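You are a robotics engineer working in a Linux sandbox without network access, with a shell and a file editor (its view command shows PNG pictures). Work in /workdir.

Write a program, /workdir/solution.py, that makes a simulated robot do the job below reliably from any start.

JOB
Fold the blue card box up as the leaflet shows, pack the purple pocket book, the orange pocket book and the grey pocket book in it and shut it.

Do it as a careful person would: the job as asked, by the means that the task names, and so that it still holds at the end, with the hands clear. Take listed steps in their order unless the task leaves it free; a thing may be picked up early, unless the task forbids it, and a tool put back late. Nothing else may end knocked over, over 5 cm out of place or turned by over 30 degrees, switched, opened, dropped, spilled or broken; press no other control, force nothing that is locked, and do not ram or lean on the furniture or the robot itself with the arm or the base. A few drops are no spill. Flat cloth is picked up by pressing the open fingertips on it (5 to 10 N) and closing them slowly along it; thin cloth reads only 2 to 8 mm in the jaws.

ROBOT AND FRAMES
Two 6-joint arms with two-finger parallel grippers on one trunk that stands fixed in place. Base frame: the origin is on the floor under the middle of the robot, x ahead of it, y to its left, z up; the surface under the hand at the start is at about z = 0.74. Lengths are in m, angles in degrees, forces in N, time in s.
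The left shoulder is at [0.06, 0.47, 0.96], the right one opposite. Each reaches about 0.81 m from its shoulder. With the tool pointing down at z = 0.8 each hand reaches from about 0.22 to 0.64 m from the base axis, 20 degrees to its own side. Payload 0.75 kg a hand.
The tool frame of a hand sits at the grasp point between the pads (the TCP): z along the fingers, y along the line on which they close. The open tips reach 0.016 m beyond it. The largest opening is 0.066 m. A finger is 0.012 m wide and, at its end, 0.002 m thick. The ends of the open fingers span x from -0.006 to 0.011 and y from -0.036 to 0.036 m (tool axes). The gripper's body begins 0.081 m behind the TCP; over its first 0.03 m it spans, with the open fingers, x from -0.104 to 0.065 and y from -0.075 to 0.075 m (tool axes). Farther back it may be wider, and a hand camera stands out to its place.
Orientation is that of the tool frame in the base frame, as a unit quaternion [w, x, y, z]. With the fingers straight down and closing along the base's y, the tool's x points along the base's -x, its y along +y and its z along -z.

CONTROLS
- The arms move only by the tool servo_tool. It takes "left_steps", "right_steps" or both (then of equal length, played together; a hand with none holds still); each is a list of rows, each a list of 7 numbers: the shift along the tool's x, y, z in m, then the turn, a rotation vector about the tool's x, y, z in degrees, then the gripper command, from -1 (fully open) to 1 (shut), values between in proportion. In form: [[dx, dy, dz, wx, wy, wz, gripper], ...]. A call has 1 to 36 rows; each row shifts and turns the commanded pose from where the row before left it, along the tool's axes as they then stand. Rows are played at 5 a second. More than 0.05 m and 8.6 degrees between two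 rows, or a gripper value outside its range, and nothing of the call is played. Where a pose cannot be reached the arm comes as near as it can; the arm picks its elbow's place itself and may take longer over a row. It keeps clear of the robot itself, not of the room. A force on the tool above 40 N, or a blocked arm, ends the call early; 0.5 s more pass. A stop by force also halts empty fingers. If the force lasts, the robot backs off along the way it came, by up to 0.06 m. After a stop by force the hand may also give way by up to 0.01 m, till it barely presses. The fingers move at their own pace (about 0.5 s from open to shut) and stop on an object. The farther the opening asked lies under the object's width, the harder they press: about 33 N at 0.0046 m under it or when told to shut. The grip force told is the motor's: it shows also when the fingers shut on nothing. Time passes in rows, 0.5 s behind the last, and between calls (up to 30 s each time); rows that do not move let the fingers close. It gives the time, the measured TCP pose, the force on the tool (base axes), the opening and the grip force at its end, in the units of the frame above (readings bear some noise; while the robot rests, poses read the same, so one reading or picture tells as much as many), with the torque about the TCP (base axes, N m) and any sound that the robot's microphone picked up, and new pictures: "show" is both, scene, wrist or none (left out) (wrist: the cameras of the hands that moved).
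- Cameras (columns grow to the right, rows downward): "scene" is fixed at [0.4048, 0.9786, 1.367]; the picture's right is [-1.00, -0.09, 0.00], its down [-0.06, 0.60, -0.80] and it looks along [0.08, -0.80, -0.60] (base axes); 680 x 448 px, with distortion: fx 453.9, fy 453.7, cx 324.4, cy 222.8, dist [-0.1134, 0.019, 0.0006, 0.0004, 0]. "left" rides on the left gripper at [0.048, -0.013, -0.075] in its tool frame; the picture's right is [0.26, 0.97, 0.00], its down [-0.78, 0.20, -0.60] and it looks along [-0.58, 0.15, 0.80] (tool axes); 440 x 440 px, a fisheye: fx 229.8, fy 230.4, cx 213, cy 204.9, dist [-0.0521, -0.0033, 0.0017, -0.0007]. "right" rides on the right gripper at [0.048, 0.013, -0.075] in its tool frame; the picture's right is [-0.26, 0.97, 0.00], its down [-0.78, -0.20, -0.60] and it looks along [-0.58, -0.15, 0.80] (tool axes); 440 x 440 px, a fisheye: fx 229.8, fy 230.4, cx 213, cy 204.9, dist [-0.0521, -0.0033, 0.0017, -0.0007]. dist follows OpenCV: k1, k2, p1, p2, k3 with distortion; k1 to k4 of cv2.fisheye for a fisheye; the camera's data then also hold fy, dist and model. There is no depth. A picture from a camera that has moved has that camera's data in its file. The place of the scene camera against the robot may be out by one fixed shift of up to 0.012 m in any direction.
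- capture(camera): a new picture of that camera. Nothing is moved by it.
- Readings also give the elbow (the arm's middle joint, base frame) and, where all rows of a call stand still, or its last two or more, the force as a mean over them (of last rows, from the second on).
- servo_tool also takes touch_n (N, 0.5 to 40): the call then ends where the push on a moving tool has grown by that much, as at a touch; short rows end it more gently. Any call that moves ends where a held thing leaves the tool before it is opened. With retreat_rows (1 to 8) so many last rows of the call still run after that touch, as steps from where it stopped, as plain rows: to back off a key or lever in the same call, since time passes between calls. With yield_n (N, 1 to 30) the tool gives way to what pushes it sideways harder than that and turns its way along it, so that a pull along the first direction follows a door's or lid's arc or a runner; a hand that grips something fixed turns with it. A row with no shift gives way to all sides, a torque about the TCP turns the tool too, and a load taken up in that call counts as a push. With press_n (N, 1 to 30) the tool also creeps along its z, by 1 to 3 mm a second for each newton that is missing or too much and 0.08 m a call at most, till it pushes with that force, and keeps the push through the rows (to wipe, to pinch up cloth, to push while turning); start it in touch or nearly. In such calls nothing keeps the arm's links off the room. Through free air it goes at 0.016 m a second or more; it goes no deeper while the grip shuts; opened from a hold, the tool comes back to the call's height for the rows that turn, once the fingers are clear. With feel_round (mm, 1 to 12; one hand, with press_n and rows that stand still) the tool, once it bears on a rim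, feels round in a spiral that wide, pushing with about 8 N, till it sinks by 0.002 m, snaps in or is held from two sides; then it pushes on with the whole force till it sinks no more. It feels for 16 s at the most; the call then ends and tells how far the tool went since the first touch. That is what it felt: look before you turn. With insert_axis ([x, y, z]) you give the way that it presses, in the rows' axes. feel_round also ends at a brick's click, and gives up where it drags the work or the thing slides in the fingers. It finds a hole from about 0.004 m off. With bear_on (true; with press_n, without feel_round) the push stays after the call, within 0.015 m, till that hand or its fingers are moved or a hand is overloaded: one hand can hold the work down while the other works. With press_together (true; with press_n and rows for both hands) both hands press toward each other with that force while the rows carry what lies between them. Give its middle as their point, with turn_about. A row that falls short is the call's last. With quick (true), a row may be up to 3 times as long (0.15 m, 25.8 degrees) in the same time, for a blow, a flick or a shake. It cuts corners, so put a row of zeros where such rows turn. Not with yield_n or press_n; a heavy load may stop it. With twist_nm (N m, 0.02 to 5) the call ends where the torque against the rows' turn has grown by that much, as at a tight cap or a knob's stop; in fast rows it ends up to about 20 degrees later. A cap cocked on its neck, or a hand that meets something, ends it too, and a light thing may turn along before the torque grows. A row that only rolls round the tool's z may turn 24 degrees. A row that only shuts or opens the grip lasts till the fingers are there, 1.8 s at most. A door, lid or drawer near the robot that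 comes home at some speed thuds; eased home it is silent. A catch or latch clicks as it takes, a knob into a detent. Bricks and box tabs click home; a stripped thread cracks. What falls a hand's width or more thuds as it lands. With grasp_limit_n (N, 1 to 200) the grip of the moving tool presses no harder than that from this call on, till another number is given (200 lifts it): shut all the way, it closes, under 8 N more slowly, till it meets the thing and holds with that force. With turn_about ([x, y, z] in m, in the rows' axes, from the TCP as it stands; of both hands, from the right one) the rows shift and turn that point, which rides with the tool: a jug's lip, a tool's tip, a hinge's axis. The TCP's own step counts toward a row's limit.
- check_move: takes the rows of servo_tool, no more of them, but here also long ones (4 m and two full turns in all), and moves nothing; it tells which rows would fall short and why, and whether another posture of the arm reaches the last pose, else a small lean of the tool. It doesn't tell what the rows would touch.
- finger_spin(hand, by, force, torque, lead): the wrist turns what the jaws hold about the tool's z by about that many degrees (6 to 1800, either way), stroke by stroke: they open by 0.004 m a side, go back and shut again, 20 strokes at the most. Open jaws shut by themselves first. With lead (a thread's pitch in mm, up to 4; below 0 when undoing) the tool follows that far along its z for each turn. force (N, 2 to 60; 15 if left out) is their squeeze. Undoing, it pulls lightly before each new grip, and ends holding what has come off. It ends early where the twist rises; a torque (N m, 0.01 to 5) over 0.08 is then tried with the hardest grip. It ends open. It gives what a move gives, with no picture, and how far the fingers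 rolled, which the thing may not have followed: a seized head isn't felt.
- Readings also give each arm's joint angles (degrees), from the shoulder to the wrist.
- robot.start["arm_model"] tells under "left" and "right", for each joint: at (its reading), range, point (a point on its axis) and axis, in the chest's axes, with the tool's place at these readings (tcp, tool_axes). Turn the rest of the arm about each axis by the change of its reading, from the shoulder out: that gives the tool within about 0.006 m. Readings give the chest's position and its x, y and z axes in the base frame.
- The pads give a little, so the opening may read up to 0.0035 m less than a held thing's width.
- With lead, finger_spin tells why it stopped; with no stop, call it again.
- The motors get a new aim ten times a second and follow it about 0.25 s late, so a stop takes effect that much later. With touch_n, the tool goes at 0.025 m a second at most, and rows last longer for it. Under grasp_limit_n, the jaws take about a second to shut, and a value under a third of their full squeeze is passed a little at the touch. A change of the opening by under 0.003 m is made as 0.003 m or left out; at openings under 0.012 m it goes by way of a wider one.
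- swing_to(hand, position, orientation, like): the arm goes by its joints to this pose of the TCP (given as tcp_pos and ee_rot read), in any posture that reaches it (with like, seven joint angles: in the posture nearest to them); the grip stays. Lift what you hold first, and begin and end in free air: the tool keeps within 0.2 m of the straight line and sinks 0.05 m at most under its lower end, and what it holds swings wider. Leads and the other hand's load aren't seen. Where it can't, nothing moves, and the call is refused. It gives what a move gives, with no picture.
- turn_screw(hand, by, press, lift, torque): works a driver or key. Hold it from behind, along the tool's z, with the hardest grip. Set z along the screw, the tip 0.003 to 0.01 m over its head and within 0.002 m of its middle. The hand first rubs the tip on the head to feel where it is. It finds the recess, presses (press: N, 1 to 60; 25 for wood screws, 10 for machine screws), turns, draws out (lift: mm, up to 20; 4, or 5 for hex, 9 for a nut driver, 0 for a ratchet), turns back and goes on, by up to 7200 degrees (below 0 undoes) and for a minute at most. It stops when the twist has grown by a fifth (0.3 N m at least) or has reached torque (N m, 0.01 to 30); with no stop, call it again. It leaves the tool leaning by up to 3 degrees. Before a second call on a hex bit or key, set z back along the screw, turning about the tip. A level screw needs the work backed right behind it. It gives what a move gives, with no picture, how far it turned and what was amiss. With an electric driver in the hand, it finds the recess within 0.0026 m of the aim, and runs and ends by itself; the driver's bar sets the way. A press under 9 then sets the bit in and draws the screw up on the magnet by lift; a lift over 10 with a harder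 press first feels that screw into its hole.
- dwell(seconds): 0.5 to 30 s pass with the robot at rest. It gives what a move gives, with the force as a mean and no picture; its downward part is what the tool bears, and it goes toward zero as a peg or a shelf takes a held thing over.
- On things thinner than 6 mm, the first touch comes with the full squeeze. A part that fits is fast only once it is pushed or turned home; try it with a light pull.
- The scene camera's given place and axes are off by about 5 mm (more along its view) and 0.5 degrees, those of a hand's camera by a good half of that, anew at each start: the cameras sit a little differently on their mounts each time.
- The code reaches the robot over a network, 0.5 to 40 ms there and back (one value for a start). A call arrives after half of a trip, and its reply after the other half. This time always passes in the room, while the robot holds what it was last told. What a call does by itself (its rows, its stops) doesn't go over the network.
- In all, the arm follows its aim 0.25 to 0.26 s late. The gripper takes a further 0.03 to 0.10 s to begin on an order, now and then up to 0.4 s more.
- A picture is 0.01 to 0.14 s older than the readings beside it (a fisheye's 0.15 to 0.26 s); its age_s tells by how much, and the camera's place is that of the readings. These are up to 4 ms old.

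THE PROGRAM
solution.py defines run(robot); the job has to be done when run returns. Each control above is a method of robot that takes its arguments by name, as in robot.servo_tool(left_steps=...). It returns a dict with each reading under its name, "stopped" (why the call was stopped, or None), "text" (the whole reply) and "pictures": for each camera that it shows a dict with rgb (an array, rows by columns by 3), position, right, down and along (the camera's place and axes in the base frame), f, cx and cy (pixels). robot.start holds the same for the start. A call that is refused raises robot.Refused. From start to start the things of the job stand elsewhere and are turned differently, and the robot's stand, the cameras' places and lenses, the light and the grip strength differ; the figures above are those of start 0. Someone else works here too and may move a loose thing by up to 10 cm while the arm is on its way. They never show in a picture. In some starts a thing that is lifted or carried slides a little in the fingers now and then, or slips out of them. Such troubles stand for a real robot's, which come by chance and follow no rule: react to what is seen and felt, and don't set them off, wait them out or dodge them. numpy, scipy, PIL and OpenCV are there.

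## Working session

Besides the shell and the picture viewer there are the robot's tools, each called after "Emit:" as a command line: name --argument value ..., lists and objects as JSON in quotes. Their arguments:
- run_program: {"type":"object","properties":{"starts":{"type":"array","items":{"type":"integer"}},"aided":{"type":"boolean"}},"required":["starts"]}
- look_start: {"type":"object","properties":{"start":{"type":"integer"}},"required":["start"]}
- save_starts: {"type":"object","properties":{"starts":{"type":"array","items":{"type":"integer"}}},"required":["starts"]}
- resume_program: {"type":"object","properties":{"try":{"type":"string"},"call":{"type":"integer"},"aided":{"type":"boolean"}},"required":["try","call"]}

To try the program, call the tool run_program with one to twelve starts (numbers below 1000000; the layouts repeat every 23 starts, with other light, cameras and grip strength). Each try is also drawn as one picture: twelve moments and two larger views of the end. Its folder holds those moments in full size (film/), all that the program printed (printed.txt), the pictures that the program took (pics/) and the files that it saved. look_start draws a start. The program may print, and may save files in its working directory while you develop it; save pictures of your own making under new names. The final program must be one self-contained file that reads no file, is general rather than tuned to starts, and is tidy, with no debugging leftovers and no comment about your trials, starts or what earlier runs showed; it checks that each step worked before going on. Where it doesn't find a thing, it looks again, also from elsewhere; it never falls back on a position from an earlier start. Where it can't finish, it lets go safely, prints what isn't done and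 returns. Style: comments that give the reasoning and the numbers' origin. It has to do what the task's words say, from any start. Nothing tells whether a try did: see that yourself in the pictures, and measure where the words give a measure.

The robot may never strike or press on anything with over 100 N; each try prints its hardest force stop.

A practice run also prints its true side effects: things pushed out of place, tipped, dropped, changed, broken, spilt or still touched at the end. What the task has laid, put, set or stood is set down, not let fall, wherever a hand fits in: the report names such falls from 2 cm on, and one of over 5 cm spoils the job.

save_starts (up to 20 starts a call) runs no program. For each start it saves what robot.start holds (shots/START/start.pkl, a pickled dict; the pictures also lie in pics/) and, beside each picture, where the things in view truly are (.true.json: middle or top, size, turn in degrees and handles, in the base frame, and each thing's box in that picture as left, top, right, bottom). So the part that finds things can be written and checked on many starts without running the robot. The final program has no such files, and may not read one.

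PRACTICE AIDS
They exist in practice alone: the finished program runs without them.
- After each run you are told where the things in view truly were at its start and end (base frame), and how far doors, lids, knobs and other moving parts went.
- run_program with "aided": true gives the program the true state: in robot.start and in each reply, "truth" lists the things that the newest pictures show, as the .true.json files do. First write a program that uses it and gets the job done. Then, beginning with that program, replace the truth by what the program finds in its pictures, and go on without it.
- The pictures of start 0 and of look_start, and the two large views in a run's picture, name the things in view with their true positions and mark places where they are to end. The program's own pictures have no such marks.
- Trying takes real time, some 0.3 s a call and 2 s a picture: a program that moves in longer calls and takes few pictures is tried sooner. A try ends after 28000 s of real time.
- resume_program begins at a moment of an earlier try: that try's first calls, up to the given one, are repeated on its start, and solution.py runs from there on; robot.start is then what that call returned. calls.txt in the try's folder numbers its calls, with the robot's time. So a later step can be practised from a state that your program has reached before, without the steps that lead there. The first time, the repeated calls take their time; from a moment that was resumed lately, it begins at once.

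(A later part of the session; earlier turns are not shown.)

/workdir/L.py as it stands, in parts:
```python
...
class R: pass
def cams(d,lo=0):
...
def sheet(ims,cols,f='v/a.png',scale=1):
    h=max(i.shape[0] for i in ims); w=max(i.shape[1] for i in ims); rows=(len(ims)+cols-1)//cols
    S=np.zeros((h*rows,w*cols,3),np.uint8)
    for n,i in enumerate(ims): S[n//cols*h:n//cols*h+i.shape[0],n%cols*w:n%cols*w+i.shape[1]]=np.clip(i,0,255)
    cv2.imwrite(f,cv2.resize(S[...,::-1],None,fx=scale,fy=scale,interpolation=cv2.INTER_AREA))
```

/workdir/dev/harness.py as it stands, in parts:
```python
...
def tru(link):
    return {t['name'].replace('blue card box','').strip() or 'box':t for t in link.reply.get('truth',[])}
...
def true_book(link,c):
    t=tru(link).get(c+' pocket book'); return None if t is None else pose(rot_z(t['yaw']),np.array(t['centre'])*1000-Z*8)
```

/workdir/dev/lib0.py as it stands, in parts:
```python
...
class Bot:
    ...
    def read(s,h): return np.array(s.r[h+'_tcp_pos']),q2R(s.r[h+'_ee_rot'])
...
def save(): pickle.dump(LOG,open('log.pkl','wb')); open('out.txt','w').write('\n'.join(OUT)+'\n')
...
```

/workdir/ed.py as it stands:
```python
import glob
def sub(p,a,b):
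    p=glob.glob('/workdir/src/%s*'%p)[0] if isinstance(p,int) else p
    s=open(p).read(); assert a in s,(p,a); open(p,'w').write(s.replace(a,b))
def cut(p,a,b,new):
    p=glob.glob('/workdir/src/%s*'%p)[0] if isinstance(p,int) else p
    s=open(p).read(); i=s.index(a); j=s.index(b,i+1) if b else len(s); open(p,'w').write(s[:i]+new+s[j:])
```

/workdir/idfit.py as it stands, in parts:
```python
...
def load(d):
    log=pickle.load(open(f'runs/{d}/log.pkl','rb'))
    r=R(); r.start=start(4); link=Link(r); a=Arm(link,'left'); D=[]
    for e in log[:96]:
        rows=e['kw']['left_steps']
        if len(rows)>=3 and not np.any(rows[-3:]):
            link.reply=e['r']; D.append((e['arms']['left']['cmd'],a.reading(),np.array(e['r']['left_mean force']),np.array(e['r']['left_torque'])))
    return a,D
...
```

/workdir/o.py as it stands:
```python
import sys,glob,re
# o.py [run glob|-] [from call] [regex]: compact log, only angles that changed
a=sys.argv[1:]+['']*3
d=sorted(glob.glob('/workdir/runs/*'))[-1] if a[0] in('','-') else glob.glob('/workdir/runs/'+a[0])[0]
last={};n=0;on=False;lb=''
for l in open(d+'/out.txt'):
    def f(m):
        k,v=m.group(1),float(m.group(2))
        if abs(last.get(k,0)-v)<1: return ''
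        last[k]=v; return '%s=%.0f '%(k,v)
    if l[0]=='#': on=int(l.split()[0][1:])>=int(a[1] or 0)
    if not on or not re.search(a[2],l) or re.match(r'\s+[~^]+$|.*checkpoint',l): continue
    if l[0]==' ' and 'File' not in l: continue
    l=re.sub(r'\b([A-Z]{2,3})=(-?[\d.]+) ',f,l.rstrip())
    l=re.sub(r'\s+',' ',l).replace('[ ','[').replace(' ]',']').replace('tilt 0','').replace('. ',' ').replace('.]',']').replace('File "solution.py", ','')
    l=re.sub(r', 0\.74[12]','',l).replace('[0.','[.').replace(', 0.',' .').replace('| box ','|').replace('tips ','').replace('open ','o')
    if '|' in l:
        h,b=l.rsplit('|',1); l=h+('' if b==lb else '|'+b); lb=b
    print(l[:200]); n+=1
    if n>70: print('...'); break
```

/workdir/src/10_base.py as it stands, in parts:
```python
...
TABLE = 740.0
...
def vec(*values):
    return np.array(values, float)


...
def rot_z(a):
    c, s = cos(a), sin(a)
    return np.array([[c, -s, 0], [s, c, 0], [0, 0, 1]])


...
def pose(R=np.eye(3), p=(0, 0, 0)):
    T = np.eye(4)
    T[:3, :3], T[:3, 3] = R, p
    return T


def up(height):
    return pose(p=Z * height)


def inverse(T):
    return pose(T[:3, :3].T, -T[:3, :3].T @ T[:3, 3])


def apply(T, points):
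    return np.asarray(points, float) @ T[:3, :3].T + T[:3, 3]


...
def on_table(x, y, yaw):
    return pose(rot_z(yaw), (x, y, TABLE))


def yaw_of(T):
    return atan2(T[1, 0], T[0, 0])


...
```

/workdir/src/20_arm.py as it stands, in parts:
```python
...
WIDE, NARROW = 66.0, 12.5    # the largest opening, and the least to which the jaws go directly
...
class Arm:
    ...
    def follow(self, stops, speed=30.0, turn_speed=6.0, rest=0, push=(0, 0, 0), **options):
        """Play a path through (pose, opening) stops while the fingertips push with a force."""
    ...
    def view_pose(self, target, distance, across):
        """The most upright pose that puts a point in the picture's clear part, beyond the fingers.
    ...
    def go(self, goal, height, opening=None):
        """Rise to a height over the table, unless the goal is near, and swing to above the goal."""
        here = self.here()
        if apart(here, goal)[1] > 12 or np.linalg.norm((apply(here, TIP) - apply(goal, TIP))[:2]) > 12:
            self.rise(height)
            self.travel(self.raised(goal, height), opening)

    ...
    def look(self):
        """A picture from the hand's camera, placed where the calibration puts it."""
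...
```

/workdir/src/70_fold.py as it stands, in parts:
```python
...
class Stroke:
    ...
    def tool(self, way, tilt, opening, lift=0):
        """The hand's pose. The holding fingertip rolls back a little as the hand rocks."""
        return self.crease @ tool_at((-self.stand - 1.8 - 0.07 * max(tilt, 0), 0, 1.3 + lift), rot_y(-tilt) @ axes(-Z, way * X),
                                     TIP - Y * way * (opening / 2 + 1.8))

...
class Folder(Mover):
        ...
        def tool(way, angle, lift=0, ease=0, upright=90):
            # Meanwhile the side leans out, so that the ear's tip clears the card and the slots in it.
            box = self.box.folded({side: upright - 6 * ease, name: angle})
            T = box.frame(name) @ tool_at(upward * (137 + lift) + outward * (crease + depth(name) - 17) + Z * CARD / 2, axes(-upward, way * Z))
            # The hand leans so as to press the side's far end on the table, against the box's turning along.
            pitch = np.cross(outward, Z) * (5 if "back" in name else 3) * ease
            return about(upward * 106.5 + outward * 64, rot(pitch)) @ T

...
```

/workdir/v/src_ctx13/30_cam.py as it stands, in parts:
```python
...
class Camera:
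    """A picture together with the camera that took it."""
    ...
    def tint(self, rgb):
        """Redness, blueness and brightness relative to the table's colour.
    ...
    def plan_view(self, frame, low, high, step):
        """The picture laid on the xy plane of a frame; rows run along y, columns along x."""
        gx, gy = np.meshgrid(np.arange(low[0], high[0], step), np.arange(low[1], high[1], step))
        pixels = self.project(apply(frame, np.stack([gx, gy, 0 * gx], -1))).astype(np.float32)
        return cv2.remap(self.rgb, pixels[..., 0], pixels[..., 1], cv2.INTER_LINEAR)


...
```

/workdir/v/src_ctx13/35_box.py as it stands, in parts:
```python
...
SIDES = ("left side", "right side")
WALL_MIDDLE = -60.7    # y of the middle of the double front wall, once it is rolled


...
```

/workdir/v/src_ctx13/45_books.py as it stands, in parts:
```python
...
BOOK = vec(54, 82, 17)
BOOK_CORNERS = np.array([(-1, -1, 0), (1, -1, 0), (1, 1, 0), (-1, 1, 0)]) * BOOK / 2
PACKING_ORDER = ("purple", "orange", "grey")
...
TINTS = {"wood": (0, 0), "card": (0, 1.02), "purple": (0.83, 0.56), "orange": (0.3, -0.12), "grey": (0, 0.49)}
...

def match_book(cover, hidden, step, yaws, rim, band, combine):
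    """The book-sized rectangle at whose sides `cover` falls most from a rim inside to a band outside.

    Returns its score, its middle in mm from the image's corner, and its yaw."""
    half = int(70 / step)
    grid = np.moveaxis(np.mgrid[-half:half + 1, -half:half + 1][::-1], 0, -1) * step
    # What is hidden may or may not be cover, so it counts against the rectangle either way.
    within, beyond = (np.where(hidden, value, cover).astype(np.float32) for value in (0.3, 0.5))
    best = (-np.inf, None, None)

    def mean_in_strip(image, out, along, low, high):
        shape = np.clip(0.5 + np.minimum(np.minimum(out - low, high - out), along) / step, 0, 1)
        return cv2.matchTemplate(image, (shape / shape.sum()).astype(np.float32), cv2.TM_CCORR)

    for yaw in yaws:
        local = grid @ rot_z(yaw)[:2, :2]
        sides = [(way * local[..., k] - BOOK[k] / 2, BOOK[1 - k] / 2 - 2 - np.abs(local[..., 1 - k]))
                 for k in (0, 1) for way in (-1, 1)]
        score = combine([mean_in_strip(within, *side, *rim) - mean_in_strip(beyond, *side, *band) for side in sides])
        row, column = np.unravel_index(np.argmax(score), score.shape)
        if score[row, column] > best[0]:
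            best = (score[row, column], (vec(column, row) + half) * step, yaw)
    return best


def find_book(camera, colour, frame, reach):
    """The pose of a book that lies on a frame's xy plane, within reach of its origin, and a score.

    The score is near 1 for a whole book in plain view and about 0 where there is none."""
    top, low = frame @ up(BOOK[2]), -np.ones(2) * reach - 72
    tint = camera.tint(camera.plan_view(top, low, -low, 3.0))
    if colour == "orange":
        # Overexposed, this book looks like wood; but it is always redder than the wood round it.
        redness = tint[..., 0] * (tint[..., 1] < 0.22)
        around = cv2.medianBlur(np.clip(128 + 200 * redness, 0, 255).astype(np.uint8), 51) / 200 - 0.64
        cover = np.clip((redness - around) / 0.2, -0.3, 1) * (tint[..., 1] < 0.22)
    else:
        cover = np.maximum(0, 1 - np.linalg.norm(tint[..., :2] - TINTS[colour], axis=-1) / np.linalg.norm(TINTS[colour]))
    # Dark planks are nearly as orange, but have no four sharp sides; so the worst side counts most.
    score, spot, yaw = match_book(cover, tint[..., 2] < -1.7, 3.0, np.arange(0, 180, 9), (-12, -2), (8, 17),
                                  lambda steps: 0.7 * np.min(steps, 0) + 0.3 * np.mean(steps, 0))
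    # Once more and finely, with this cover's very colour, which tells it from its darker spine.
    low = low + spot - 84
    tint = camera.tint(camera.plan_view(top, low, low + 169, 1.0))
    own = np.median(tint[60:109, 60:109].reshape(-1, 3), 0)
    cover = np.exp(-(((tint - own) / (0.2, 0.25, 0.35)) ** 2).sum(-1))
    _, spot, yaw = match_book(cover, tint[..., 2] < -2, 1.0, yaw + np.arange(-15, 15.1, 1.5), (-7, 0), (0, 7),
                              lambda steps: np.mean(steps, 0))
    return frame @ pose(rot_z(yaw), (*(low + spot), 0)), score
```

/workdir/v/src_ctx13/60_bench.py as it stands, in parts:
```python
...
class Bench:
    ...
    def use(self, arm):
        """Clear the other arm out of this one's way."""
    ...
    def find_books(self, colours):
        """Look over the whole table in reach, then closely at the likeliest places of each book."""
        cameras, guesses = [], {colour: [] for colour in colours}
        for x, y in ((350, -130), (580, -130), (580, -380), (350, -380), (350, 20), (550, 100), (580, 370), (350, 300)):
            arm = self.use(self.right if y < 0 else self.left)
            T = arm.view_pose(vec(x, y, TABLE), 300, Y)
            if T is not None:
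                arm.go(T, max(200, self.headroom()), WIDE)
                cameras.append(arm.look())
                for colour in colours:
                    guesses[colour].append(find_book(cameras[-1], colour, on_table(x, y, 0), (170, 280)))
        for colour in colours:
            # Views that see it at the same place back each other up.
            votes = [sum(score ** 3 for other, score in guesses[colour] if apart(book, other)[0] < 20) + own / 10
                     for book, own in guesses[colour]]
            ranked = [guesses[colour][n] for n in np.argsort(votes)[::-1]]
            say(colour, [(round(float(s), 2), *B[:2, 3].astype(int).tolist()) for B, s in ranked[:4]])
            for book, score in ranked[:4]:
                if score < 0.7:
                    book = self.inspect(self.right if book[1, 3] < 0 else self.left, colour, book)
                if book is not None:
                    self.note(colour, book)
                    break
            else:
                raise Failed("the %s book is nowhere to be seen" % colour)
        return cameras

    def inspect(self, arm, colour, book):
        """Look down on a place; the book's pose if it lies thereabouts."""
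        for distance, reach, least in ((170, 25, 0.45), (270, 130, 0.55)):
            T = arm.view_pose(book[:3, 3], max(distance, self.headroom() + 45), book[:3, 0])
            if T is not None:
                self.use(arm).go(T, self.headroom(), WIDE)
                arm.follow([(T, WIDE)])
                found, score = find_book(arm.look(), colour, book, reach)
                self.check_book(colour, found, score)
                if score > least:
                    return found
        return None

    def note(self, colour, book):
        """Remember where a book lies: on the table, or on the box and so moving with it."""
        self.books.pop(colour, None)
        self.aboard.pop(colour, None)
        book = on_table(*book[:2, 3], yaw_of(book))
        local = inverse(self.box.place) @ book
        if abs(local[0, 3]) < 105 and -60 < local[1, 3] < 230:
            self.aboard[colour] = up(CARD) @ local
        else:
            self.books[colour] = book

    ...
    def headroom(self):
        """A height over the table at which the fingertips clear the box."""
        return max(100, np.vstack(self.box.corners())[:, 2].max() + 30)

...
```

View /workdir/v/a.png

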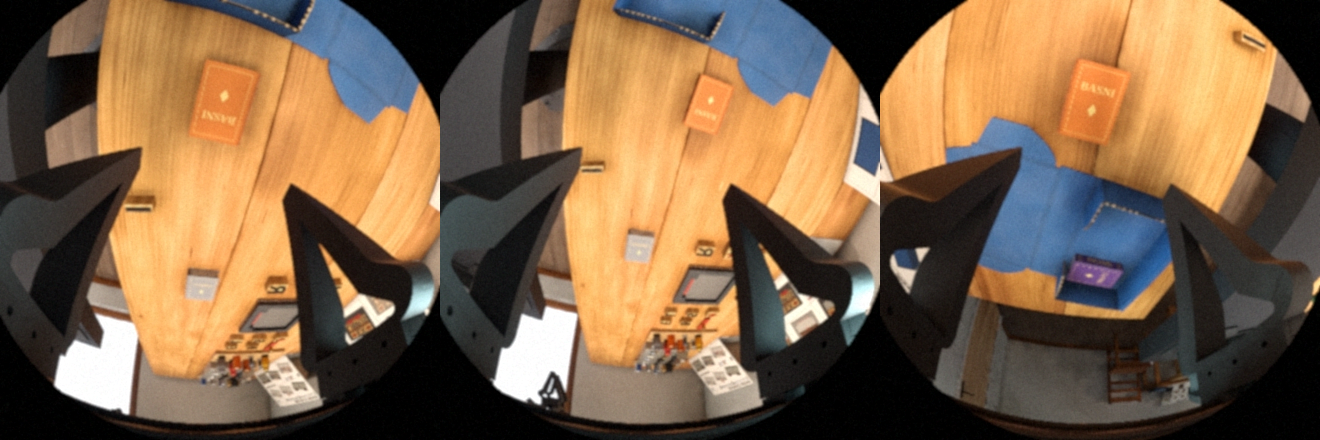

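```bash
cd /workdir && grep -n "^def " L.py; cat > t1.py <<'E'
exec(open('L.py').read())
ims=[]
for c in cams('runs/091_start60',600):
    if c.n in (608,618,642):
        top=on_table(400 if c.n==608 else 459,46,0)@up(17); low=-np.ones(2)*97
        pv=c.plan_view(top,low,-low,3.0); t=c.tint(pv); print(c.wood,np.median(t[25:40,25:40].reshape(-1,3),0))
        ims+=[cv2.resize(x,None,fx=3,fy=3,interpolation=0) for x in (pv,np.dstack([np.clip(128+400*t[...,0],0,255)]*3))]
from PIL import Image; Image.fromarray(np.hstack(ims).astype(np.uint8)).save('v/a.png')
E
python3 t1.py; ls *.py | tr '\n' ' '
```

```text
4:def last(): return sorted(glob.glob('/workdir/runs/*'))[-1]
5:def truth0(i):
10:def start(i): return pickle.load(open(f'/workdir/shots/{i}/start.pkl','rb'))
12:def cams(d,lo=0):
23:def sheet(ims,cols,f='v/a.png',scale=1):
[239. 164.  90.] [ 0.19 -0.13 -0.15]
[248. 172.  96.] [ 0.15 -0.07 -0.03]
[249. 172.  94.] [ 0.28 -0.2  -0.16]
L.py bi.py bk.py cam.py dr.py dr2.py dr3.py dr4.py ds.py e1.py ed.py fin0.py fin1.py fit0.py fit1.py fit2.py fit3.py fit4.py fit5.py fl.py fl2.py fm.py fs.py idfit.py idfit2.py idfit3.py kfit.py lf.py mg.py mk.py mock.py mv.py o.py ov.py ro.py rv.py sheet.py sl.py solution.py st.py t1.py t2.py t3.py t4.py t5.py t6.py t7.py t8.py tb.py tc.py tm.py tr.py vw.py 
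```

View /workdir/v/a.png

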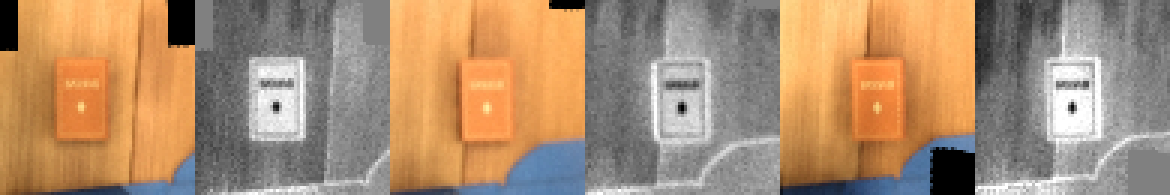

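```bash
cd /workdir && sed -n 12,22p L.py; cat > t2.py <<'E'
# dataset of steep hand pictures with the true books
exec(open('L.py').read())
D=[]
for d in sorted(glob.glob('runs/0[89]*')+glob.glob('runs/07*')):
    try: LOG=pickle.load(open(d+'/log.pkl','rb'))
    except Exception: continue
    if len(LOG)<300: continue
    by={e['n']:e for e in LOG}
    for c in cams(d):
        if not c.fisheye: continue
        l=R(); l.reply=by[c.n]['r']; T=tru(l)
        if not T: continue
        nm=list(by[c.n]['r']['pictures'])[0]; tool=c.pose@inverse(by[c.n]['arms'][nm]['mount'])
        if tool[2,2]>-0.6: continue
        dist=(TABLE-apply(tool,(8,0,0))[2])/tool[2,2]; p=apply(tool,(8,0,dist))
        if min(abs(dist-170),abs(dist-270),abs(dist-300))>6: continue
        c.raw=None; c.rgb=c.rgb.astype(np.uint8)
        for k in list(c.__dict__):
            if k not in ('rgb','pose','focal','centre','dist','fisheye','wood','n'): del c.__dict__[k]
        D.append((d[5:],c,round(dist,-1),p,{k:true_book(l,k) for k in PACKING_ORDER}))
pickle.dump([(a,c.__dict__,*r) for a,c,*r in D],open('v/bd.pkl','wb')); print(len(D),len({x[0] for x in D}))
E
python3 t2.py; cat > t3.py <<'E'
exec(open('L.py').read()); import sys
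colour=sys.argv[1]; P={170:[],270:[]}; N={170:[],270:[]}; E=[]
for run,cd,dist,p,B in pickle.load(open('v/bd.pkl','rb')):
    c=Camera.__new__(Camera); c.__dict__.update(cd); c.rgb=c.rgb.astype(np.float32); B=B[colour]
    k,reach=(170,25) if dist==170 else (270,130); far=np.inf if B is None else np.abs(B[:2,3]-p[:2]).max()
    if reach*0.8<far<reach+75: continue
    F,s=find_book(c,colour,on_table(*p[:2],0),reach)
    if far<reach:
        e=np.linalg.norm((F-B)[:2,3]); a=abs((yaw_of(F)-yaw_of(B)+90)%180-90); P[k].append((round(float(s),2),run,c.n,round(e),round(a))); E.append((e,a,k))
    else: N[k].append((round(float(s),2),run,c.n))
for k in P: print(k,len(P[k]),'pos',*sorted(P[k])[:5],'med',np.median([x[0] for x in P[k]]),'\n   ',len(N[k]),'neg',*sorted(N[k])[::-1][:5])
E=np.array(E); print(np.percentile(E[E[:,2]==170,:2],(50,90,100),axis=0).T)
E
time python3 t3.py orange
```

```text
def cams(d,lo=0):
    "all hand pictures of a run, placed as the program had them"
    i=int(d.split('start')[-1]); LOG=pickle.load(open(d+'/log.pkl','rb')); out=[]
    link=R(); link.reply={}
    for e in LOG:
        link.reply={**link.reply,**e['r']}
        for name in ('left','right'):
            if name in e['r'].get('pictures',{}) and e['n']>lo and e['control']=='servo_tool':
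                arm=Arm.__new__(Arm); arm.__dict__.update(e['arms'][name]['all']); arm.link=link
                link.call=lambda *a,**k:e['r']; c=arm.look(); c.n=e['n']; c.name=name; c.truth=tru(link); out.append(c)
    return out
607 31
170 79 pos (0.37, '091_start51', 732, 6, 31) (0.43, '086_start11', 629, 6, 6) (0.44, '091_start51', 696, 1, 0) (0.45, '086_start11', 582, 13, 4) (0.45, '091_start60', 642, 8, 1) med 0.8 
    130 neg (0.25, '091_start64', 533) (0.25, '086_start11', 856) (0.23, '086_start0', 552) (0.22, '091_start51', 636) (0.21, '086_start11', 874)
270 55 pos (0.31, '086_start11', 633, 14, 48) (0.34, '086_start11', 631, 15, 90) (0.35, '086_start11', 799, 68, 75) (0.35, '091_start60', 618, 9, 1) (0.39, '086_start11', 598, 20, 8) med 0.75 
    230 neg (0.69, '086_start19', 46) (0.63, '082_start19', 46) (0.61, '085_start19', 46) (0.57, '091_start33', 52) (0.56, '090_start33', 52)
[[ 3.97  8.25 14.92]
 [ 0.5   3.2  31.  ]]
real	1m58.287s
user	1m57.076s
sys	0m0.992s
```

```bash
cd /workdir && awk -F'[# ]' '$2>=690 && $2<=775' runs/091_start51/out.txt | cut -c1-90; cat > t1.py <<'E'
exec(open('L.py').read())
ims=[]
for run,cd,dist,p,B in pickle.load(open('v/bd.pkl','rb')):
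    if (run,cd['n']) in (('091_start51',732),('091_start51',696),('086_start11',629),('086_start11',582),('086_start11',631),('091_start60',618)):
        c=Camera.__new__(Camera); c.__dict__.update(cd); c.rgb=c.rgb.astype(np.float32)
        top=on_table(*B['orange'][:2,3],0)@up(17); low=-np.ones(2)*97
        pv=c.plan_view(top,low,-low,1.0); t=c.tint(pv); print(run,c.n,c.wood,np.median(pv[75:120,75:120].reshape(-1,3),0),np.median(t[75:120,75:120].reshape(-1,3),0))
        ims+=[np.vstack([pv,np.dstack([np.clip(128+400*t[...,0],0,255)]*3)])]
from PIL import Image; Image.fromarray(np.hstack(ims).astype(np.uint8)).save('v/a.png')
E
python3 t1.py
```

```text
#693 see 0.99 187 err [ 1.6 -0.3] 0.3 rfe+3 LS=91.9 RS=91 LFE=89 RFE=88 LBE=87.9 RBE=87.8 
#696 orange 0.47 [423.  50.] err [20.  7.] -89
#703 carry left gap 0.0 h 68 1 tilt [0. 0.]
#703 the book is not in the jaws
#708 orange 0.40 [424.  66.] err [28. 38.] -74
#711 orange 0.43 [430.  67.] err [34. 39.] -74
#729 orange [(0.56, 395, 28), (0.52, 397, 28), (0.44, 396, 27), (0.57, 689, -100)]
#732 orange 0.38 [397.  28.] err [ 1. -0.] 0
#735 orange 0.60 [396.  28.] err [-0. -0.] 0
#738 orange 0.47 [397.  28.] err [ 1. -0.] 2
#742 carry left gap 53.5 h 40 1 tilt [0. 0.]
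#751 orange 0.65 [394. -15.] err [13.  8.] -2
#755 carry left gap 0.0 h 40 1 tilt [0. 0.]
#755 the book is not in the jaws
#760 orange 0.64 [409. -29.] err [ 0. -2.] 1
#764 carry left gap 53.2 h 40 1 tilt [0. 5.]
#774 orange 0.78 [380. -20.] err [ 1. -1.] 0
086_start11 582 [249. 166.  88.] [254.56 155.    68.79] [ 0.05 -0.13 -0.05]
086_start11 629 [254. 181.  96.] [254.38 146.95  65.73] [ 0.32 -0.2  -0.12]
086_start11 631 [253. 177.  93.] [254.28 159.72  73.  ] [ 0.13 -0.12 -0.07]
091_start51 696 [250. 186. 100.] [241.24 143.79  66.09] [ 0.4  -0.21 -0.16]
091_start51 732 [253. 193. 104.] [253.25 154.    71.22] [ 0.41 -0.2  -0.13]
091_start60 618 [248. 172.  96.] [253.78 158.66  85.91] [ 0.17 -0.08 -0.03]
```

View /workdir/v/a.png

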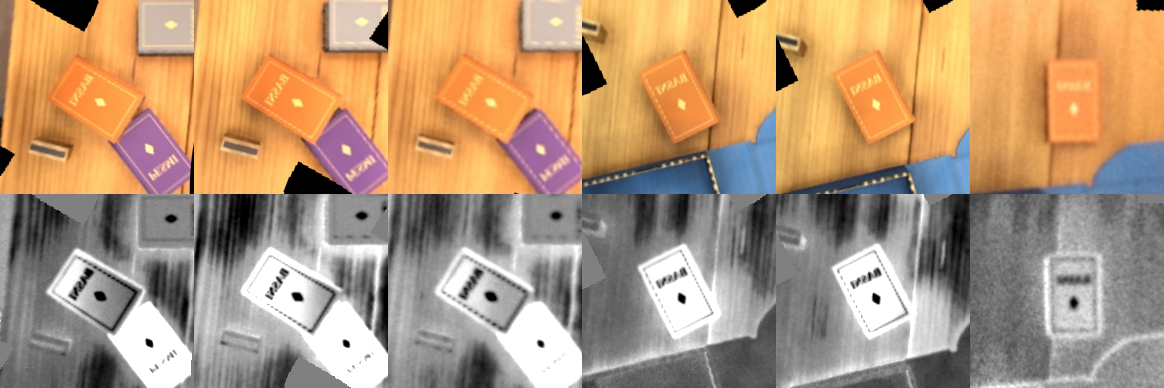

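```bash
cd /workdir && cat > t4.py <<'E'
exec(open('L.py').read()); import sys
cv2.setNumThreads(1)
def coarse(c,frame,reach,v):
    top, low = frame @ up(BOOK[2]), -np.ones(2) * reach - 72
    rgb=c.plan_view(top, low, -low, 3.0); tint = c.tint(rgb)
    warm=(tint[...,1]<0.22)&(tint[...,2]>-1.0)
    h=np.log((rgb[...,0]+5)/(rgb[...,1]+5))-np.log(c.wood[0]/c.wood[1])
    f={'h':h/0.1,'r':tint[...,0]/0.2,'m':h/0.2+tint[...,0]/0.4}[v[0]]
    cover=np.where(warm,np.clip(f,-1,2.5),0)
    rim,band={'a':((-12,-2),(8,17)),'b':((-12,0),(4,10)),'c':((-4,0),(3,7))}[v[1]]
    def comb(s):
        s=np.minimum(s,0.9+0.1*np.array(s)); return 0.7*np.min(s,0)+0.3*np.mean(s,0)
    score, spot, yaw = match_book(cover, tint[..., 2] < -1.7, 3.0, np.arange(0, 180, 9), rim, band, comb)
    return frame @ pose(rot_z(yaw), (*(low + spot), 0)), score
DATA=pickle.load(open('v/bd.pkl','rb'))
for v in sys.argv[1:]:
    P={170:[],270:[]}; N={170:[],270:[]}; rs=np.random.RandomState(0)
    for i,(run,cd,dist,p,B) in enumerate(DATA):
        c=Camera.__new__(Camera); c.__dict__.update(cd); c.rgb=c.rgb.astype(np.float32); B=B['orange']
        k,reach=(170,25) if dist==170 else (270,130); fr=on_table(*p[:2],rs.rand()*90); far=np.inf if B is None else np.abs(apply(inverse(fr),B[:3,3])[:2]).max()
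        if reach*0.8<far<reach+75: continue
        F,s=coarse(c,fr,reach,v)
        if far<reach: P[k].append((s,np.linalg.norm((F-B)[:2,3]),abs((yaw_of(F)-yaw_of(B)+90)%180-90)))
        else: N[k].append(s)
    for k in P:
        A=np.array(P[k]); ok=(A[:,1]<20)&(A[:,2]<15)
        print(v,k,'pos',np.sort(A[ok,0])[[0,1,2,5,len(A)//2]],'wrong',np.sort(A[~ok,0]),'neg',np.sort(N[k])[::-1][[0,1,3,10]],flush=True)
E
(python3 t4.py ha hb hc > v/t1.txt 2>&1 & python3 t4.py mb rb mc > v/t2.txt 2>&1; wait); cat v/t1.txt v/t2.txt
```

```text
ha 170 pos [1.01 1.01 1.01 1.02 1.05] wrong [0.8] neg [0.46 0.46 0.34 0.29]
ha 270 pos [0.45 0.55 0.57 0.79 1.03] wrong [0.51 0.7  0.72 0.79 0.81 1.02] neg [0.98 0.89 0.77 0.65]
hb 170 pos [0.82 0.84 0.84 0.88 1.03] wrong [0.66] neg [0.28 0.28 0.25 0.2 ]
hb 270 pos [0.39 0.44 0.51 0.69 1.01] wrong [0.46 0.5  0.51 0.58 0.62 0.69 0.79] neg [0.95 0.95 0.94 0.57]
hc 170 pos [0.59 0.59 0.68 0.76 1.01] wrong [0.57] neg [0.21 0.2  0.19 0.16]
hc 270 pos [0.26 0.33 0.42 0.55 0.81] wrong [0.33 0.45 0.58 0.65] neg [0.88 0.8  0.63 0.44]
mb 170 pos [0.71 0.71 0.77 0.81 1.02] wrong [0.61] neg [0.28 0.22 0.21 0.17]
mb 270 pos [0.4  0.4  0.43 0.71 0.99] wrong [0.42 0.46 0.49 0.51 0.54 0.65 0.72] neg [0.97 0.9  0.86 0.57]
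rb 170 pos [0.58 0.61 0.66 0.7  1.01] wrong [0.47] neg [0.28 0.2  0.19 0.16]
rb 270 pos [0.34 0.36 0.46 0.7  0.91] wrong [0.35 0.42 0.42 0.48 0.53 0.61 0.62] neg [0.91 0.86 0.77 0.6 ]
mc 170 pos [0.53 0.54 0.56 0.68 1.01] wrong [0.55] neg [0.17 0.16 0.15 0.13]
mc 270 pos [0.23 0.31 0.43 0.58 0.77] wrong [0.27 0.41 0.44 0.58 0.65] neg [0.76 0.76 0.61 0.42]
```

```bash
cd /workdir && cat > e1.py <<'E'
from ed import *
cut(45,'    tint = camera.tint(camera.plan_view(top, low, -low, 3.0))','    # Once more and finely','''    view = camera.plan_view(top, low, -low, 3.0)
    tint = camera.tint(view)
    if colour == "orange":
        # Overexposed, this book looks like wood; but it has a tenth more red for its green than any plank round it.
        excess = np.log((view[..., 0] + 5) / (view[..., 1] + 5) * camera.wood[1] / camera.wood[0])
        cover = np.clip(excess / 0.1, -1, 2.5) * ((tint[..., 1] < 0.22) & (tint[..., 2] > -1))
    else:
        cover = np.maximum(0, 1 - np.linalg.norm(tint[..., :2] - TINTS[colour], axis=-1) / np.linalg.norm(TINTS[colour])) / 0.8
    # Dark planks are nearly as orange, but have no four sharp sides; so the worst side counts most.
    score, spot, yaw = match_book(cover, tint[..., 2] < -1.7, 3.0, np.arange(0, 180, 9), (-12, 0), (4, 10), 0.7)
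''')
sub(45,'''(-7, 0), (0, 7),
                              lambda steps: np.mean(steps, 0))''','(-7, 0), (0, 7), 0)')
sub(45,'rim, band, combine):','rim, band, worst):')
sub(45,'''    Returns its score, its middle''','''    The least of the four falls has the share `worst` of the score. Returns the score, the middle''')
sub(45,"the middle in mm from the image's corner, and its yaw.","the middle\n    in mm from the image's corner, and the yaw.")
sub(45,'''        score = combine([mean_in_strip(within, *side, *rim) - mean_in_strip(beyond, *side, *band) for side in sides])
''','''        falls = np.array([mean_in_strip(within, *side, *rim) - mean_in_strip(beyond, *side, *band) for side in sides])
        # A very strong side hardly makes up for a weak one.
        falls = np.minimum(falls, 0.9 + 0.1 * falls)
        score = worst * falls.min(0) + (1 - worst) * falls.mean(0)
''')
cut(60,'            for book, score in ranked[:4]:','                if book is not None:','''            for book, _ in ranked[:4]:
                book = self.inspect(self.right if book[1, 3] < 0 else self.left, colour, book)
''')
cut(60,'    def inspect(','    def note(','''    def inspect(self, arm, colour, book):
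        """Look down on a place; the book's pose if it lies thereabouts.

        If it is not just there, a wider view proposes another place, which a close one has to confirm."""
        for close in (True, False, True):
            T = arm.view_pose(book[:3, 3], max(170 if close else 270, self.headroom() + 45), book[:3, 0])
            if T is not None:
                self.use(arm).go(T, self.headroom(), WIDE)
                arm.follow([(T, WIDE)])
                found, score = find_book(arm.look(), colour, book, 30 if close else 130)
                self.check_book(colour, found, score)
                if not close:
                    book = found
                elif score > 0.6:
                    return found
        return None

''')
E
PYTHONPATH=. python3 e1.py; sed -i 's/^colour=sys.argv/cv2.setNumThreads(1); colour=sys.argv/; s/(170,25)/(170,30)/' t3.py; (python3 t3.py orange > v/t1.txt 2>&1 & python3 t3.py grey > v/t2.txt 2>&1; wait;  python3 t3.py purple >> v/t2.txt); cat v/t1.txt v/t2.txt | sed 's/_start/_/g'
```

```text
170 79 pos (0.67, '086_11', 582, 16, 1) (0.82, '091_51', 751, 15, 4) (0.84, '091_51', 732, 1, 1) (0.84, '091_60', 642, 8, 2) (0.86, '091_24', 614, 1, 0) med 1.03 
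    126 neg (0.32, '090_45', 671) (0.28, '086_11', 856) (0.26, '090_31', 828) (0.26, '086_19', 868) (0.24, '090_31', 727)
270 55 pos (0.39, '090_31', 876, 4, 3) (0.44, '086_11', 799, 26, 27) (0.49, '091_60', 618, 20, 88) (0.51, '086_11', 802, 4, 2) (0.51, '091_51', 711, 20, 86) med 1.01 
    230 neg (0.99, '086_11', 808) (0.93, '080_11', 44) (0.92, '086_11', 602) (0.92, '085_11', 44) (0.9, '082_11', 44)
[[ 3.9   8.25 15.51]
 [ 0.5   2.    6.  ]]
170 58 pos (0.63, '090_35', 700, 1, 1) (0.69, '091_27', 737, 1, 0) (0.72, '091_51', 998, 1, 1) (0.74, '086_0', 817, 5, 1) (0.8, '090_35', 687, 2, 2) med 0.985 
    143 neg (0.12, '086_11', 776) (0.1, '091_64', 533) (0.1, '086_21', 632) (0.09, '090_33', 626) (0.09, '080_11', 846)
270 50 pos (0.62, '085_0', 762, 5, 0) (0.83, '090_31', 876, 4, 0) (0.83, '090_45', 41, 3, 0) (0.83, '090_45', 788, 4, 0) (0.87, '086_11', 598, 2, 0) med 0.98 
    261 neg (0.29, '091_33', 45) (0.26, '085_0', 459) (0.25, '090_33', 45) (0.23, '090_33', 39) (0.22, '091_33', 39)
[[3.71 6.77 9.3 ]
 [0.5  1.5  2.  ]]
170 50 pos (0.73, '086_19', 785, 11, 0) (0.75, '090_31', 743, 5, 1) (0.77, '090_45', 683, 1, 2) (0.8, '085_19', 777, 7, 1) (0.8, '086_0', 702, 5, 0) med 0.93 
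    148 neg (0.19, '080_11', 933) (0.16, '091_33', 697) (0.16, '091_24', 699) (0.16, '090_33', 646) (0.16, '090_33', 167)
270 52 pos (0.49, '090_45', 788, 7, 8) (0.57, '086_19', 907, 12, 0) (0.63, '090_31', 876, 7, 2) (0.63, '090_33', 39, 4, 1) (0.63, '091_33', 39, 4, 1) med 0.925 
    249 neg (0.19, '091_60', 717) (0.17, '090_31', 844) (0.16, '086_11', 804) (0.15, '090_24', 40) (0.14, '091_24', 40)
[[ 3.25  7.59 11.25]
 [ 0.5   1.5   2.  ]]
```

```bash
cd /workdir && sed -i 's|np.linalg.norm(TINTS\[colour\])) / 0.8|np.linalg.norm(TINTS[colour])) / 0.65|' src/45_books.py && cat > t1.py <<'E'
exec(open('L.py').read())
ims=[]
for run,cd,dist,p,B in pickle.load(open('v/bd.pkl','rb')):
    if (run,cd['n']) in (('091_start51',751),('091_start51',760),('086_start11',582),('091_start60',642)):
        c=Camera.__new__(Camera); c.__dict__.update(cd); c.rgb=c.rgb.astype(np.float32)
        top=on_table(*B['orange'][:2,3],0)@up(17); low=-np.ones(2)*97
        pv=c.plan_view(top,low,-low,0.7); F,s=find_book(c,'orange',on_table(*p[:2],0),30); print(s,(F-B['orange'])[:2,3],c.pose[:3,3])
        cv2.polylines(pv,[((apply(inverse(top)@F,BOOK_CORNERS)[:,:2]-low)/0.7).astype(np.int32)],True,(0,255,0),1)
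        ims+=[pv]
from PIL import Image; Image.fromarray(np.hstack(ims).astype(np.uint8)).save('v/a.png')
E
python3 t1.py
```

```text
0.6654141 [ -4.79 -14.75] [ 381.22 -113.81  981.55]
0.8248118 [12.95  7.41] [391.91 -58.59 985.39]
1.0110607 [-0.42 -1.7 ] [399.01 -56.24 984.4 ]
0.83744985 [7.94 1.99] [469.55   5.59 982.16]
```

View /workdir/v/a.png

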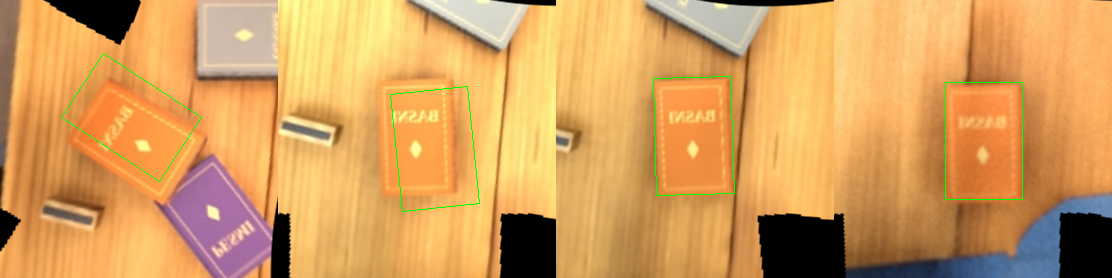

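```bash
cd /workdir && cat > e1.py <<'E'
from ed import *
cut(45,'    top, low = frame @ up(BOOK[2])','    # Dark planks are nearly','''    def tints(low, high, step):
        view = camera.plan_view(frame @ up(BOOK[2]), low, high, step)
        tint = camera.tint(view)
        if colour == "orange":
            # Overexposed, this book looks like wood; but it has a tenth more red for its green than any plank round it.
            tint[..., 0] = 2 * np.log((view[..., 0] + 5) / (view[..., 1] + 5) * camera.wood[1] / camera.wood[0])
        return tint

    low = -np.ones(2) * reach - 72
    tint = tints(low, -low, 3.0)
    if colour == "orange":
        cover = np.clip(tint[..., 0] / 0.2, -1, 2.5) * ((tint[..., 1] < 0.22) & (tint[..., 2] > -1))
    else:
        cover = 1.5 * np.maximum(0, 1 - np.linalg.norm(tint[..., :2] - TINTS[colour], axis=-1) / np.linalg.norm(TINTS[colour]))
''')
sub(45,'tint = camera.tint(camera.plan_view(top, low, low + 169, 1.0))','tint = tints(low, low + 169, 1.0)')
E
PYTHONPATH=. python3 e1.py; cat > t1.py <<'E'
exec(open('L.py').read())
ims=[]
for run,cd,dist,p,B in pickle.load(open('v/bd.pkl','rb')):
    if dist==170 and B['orange'] is not None and np.abs(B['orange'][:2,3]-p[:2]).max()<28:
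        c=Camera.__new__(Camera); c.__dict__.update(cd); c.rgb=c.rgb.astype(np.float32)
        F,s=find_book(c,'orange',on_table(*p[:2],0),30); low=vec(-45,-60)
        pv=c.plan_view(F@up(17),low,-low,1.5); cv2.polylines(pv,[((BOOK_CORNERS[:,:2]*1.25-low)/1.5+.5).astype(np.int32)],True,(0,0,255),1); ims+=[pv]
print(len(ims)); sheet(ims[:80],20)
E
python3 t1.py
```

```text
80
```

View /workdir/v/a.png

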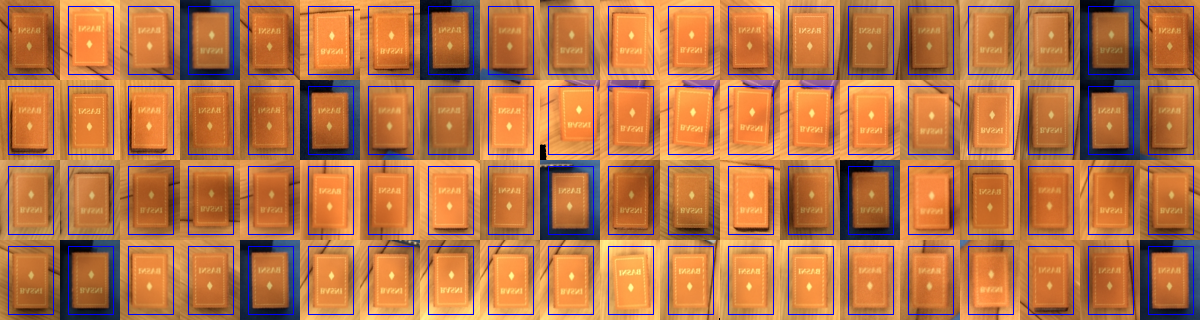

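```bash
cd /workdir && python3 o.py '091_start27' 440 | awk -F'[# ]' '$2<=500' | cut -c1-150
```

```text
#441 push [35.6 -68 38.3] [36.4 -2.1 38.1] o65.9 0.7 F [-5 -11 4] LS=92 RS=92 LFE=90 RFE=90 LBE=87 RBE=88 FW=86 WT=83 IW=1 |[.401 .207] -100 
#442 lean [35.8 -66 37.9] [35.8 -17 81.9] o65.9 0.8 F [0 -4 4] |[.402 .207] -100 
#443 over [34.4 -65.5 38] [34.3 -25.8 73.9] o53.5 0.6 F [0 -2 4] |[.403 .207] -101 
#444 wrap [34.1 -66.2 36.9] [34.4 -20 59.2] o51.3 1.2 F [-4 -5 -0] FW=84 |[.404 .207] -101 
#445 wrap [34.6 -64.4 37.2] [34.9 -18.4 41.8] o46.2 1.5 F [-2 -6 2] FW=87 WT=98 IW=7 
#446 wrap [34.8 -64.2 25.3] [34.9 -21.3 25.4] o42.9 0.6 F [-1 -2 9] IW=28 
#447 wrap [33.8 -64.5 4.8] [33.8 -31.8 4.9] o32.7 1.5 F [1 2 -0] FW=89 IW=52 |[.403 .207] -101 
#449 shut [34.5 -64.3 6.4] [34.4 -38.7 5] o25.7 19.2 F [3 6 -6] IW=62 |[.402 .207 .744] -101 tilt 1
#450 shut [33.3 -67.3 7.7] [33.1 -41.9 7.1] o25.4 18.9 F [3 7 -6] WT=97 |[.399 .209 .747] -100 tilt 3
#451 shut [33.2 -67.9 7.5] [33.1 -42.8 7.7] o25.1 18.5 F [2 6 -6] IW=63 |[.399 .209 .748] -100 tilt 3
#452 shut [33.5 -67.9 7] [33.4 -43.1 8] o24.8 17.6 F [3 6 -5] |[.398 .209 .747] -100 tilt 3
#453 shut [33.8 -68.3 7.5] [33.6 -43.5 9.5] o24.8 17.8 F [3 6 -5] WT=96 IW=64 |[.397 .21 .749] -99 tilt 4
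#454 shut [33.8 -68.1 6.9] [33.8 -43.5 9.7] o24.8 17.4 F [3 5 -5] |[.398 .209 .748] -100 tilt 3
#456 shut [34.3 -65.3 6.8] [34.2 -39.9 5.4] o25.4 18.9 F [3 6 -1] |[.401 .208 .744] -100 tilt 1
#457 shut [34.7 -68.3 7.4] [34.4 -43.5 6.9] o24.8 19.0 F [3 6 -5] |[.398 .209 .746] -99 tilt 2
#458 shut [33.9 -68.5 7.5] [33.7 -43.9 7.7] o24.6 17.9 F [3 7 -6] IW=65 |[.397 .21 .747] -99 tilt 3
#459 shut [34.3 -68.4 7.5] [34.2 -44.1 8.5] o24.3 17.3 F [3 6 -5] WT=94 
#460 shut [34.6 -68.7 7] [34.4 -44.4 8.9] o24.3 17.3 F [4 6 -5] IW=66 |[.397 .209 .747] -99 tilt 3
#461 shut [34.8 -68.4 7.4] [34.7 -44.3 10.3] o24.3 17.4 F [3 5 -5] 
#463 shut [33.8 -64.1 6.5] [33.6 -39.3 5.1] o24.8 18.7 F [3 7 -8] IW=65 |[.402 .209 .744] -100 tilt 1
#464 shut [34.4 -68 7.4] [34 -43.4 6.8] o24.6 18.3 F [3 7 -6] IW=66 |[.398 .21 .746] -99 tilt 2
#465 shut [34.3 -67.8 6.7] [34 -43.5 6.9] o24.3 17.8 F [3 6 -6] WT=93 |[.398 .21 .747] -99 tilt 3
#466 shut [34 -68.2 7.5] [33.6 -44.3 8.5] o24.0 17.9 F [3 6 -5] IW=68 |[.397 .211 .748] -99 tilt 3
#467 shut [34.1 -68.5 7.1] [33.8 -44.5 8.9] o24.0 17.0 F [3 6 -5] |[.397 .211 .747] -99 tilt 3
#468 shut [34.7 -68.7 7.2] [34.4 -45.9 9.8] o23.0 19.5 F [3 5 -5] WT=90 IW=72 |[.397 .21 .747] -98 tilt 3
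#470 shut [35.9 -65.3 6.8] [35.8 -41 5.4] o24.3 17.5 F [2 4 -5] WT=93 IW=67 RW=1 |[.401 .207 .743] -100 tilt 1
#471 shut [36.7 -67.5 7.7] [36.8 -45.6 7.3] o21.9 16.5 F [3 5 -5] WT=87 IW=77 |[.398 .206 .745] -100 tilt 1
#472 shut [36.5 -68.1 7.5] [36.6 -47.3 7.8] o20.8 18.7 F [3 5 -5] WT=85 IW=80 |[.398 .206 .748] -100 tilt 3
#473 shut [36.8 -68.2 7.4] [36.8 -48.8 8.2] o19.4 16.3 F [4 5 -5] WT=82 IW=85 |[.397 .206 .748] -100 tilt 3
#474 shut [36.7 -68.6 8] [36.7 -49.8 9.6] o18.9 15.5 F [3 5 -5] WT=80 IW=87 |[.397 .207 .749] -100 tilt 4
#475 shut [36.2 -68.7 8.3] [36.2 -50 10.4] o18.9 14.8 F [4 5 -4] IW=88 |[.397 .207 .75] -100 tilt 4
#485 see 0.99 186 err [-0.1 -0.3] -0.0 wt+12 iw-45 RS=91 LFE=88 RFE=88 FW=51 WT=72 IW=45 |[.397 .207] -100 
#485 slide [397 207.4] -100
#493 slide [397 207.4] -100
...
```

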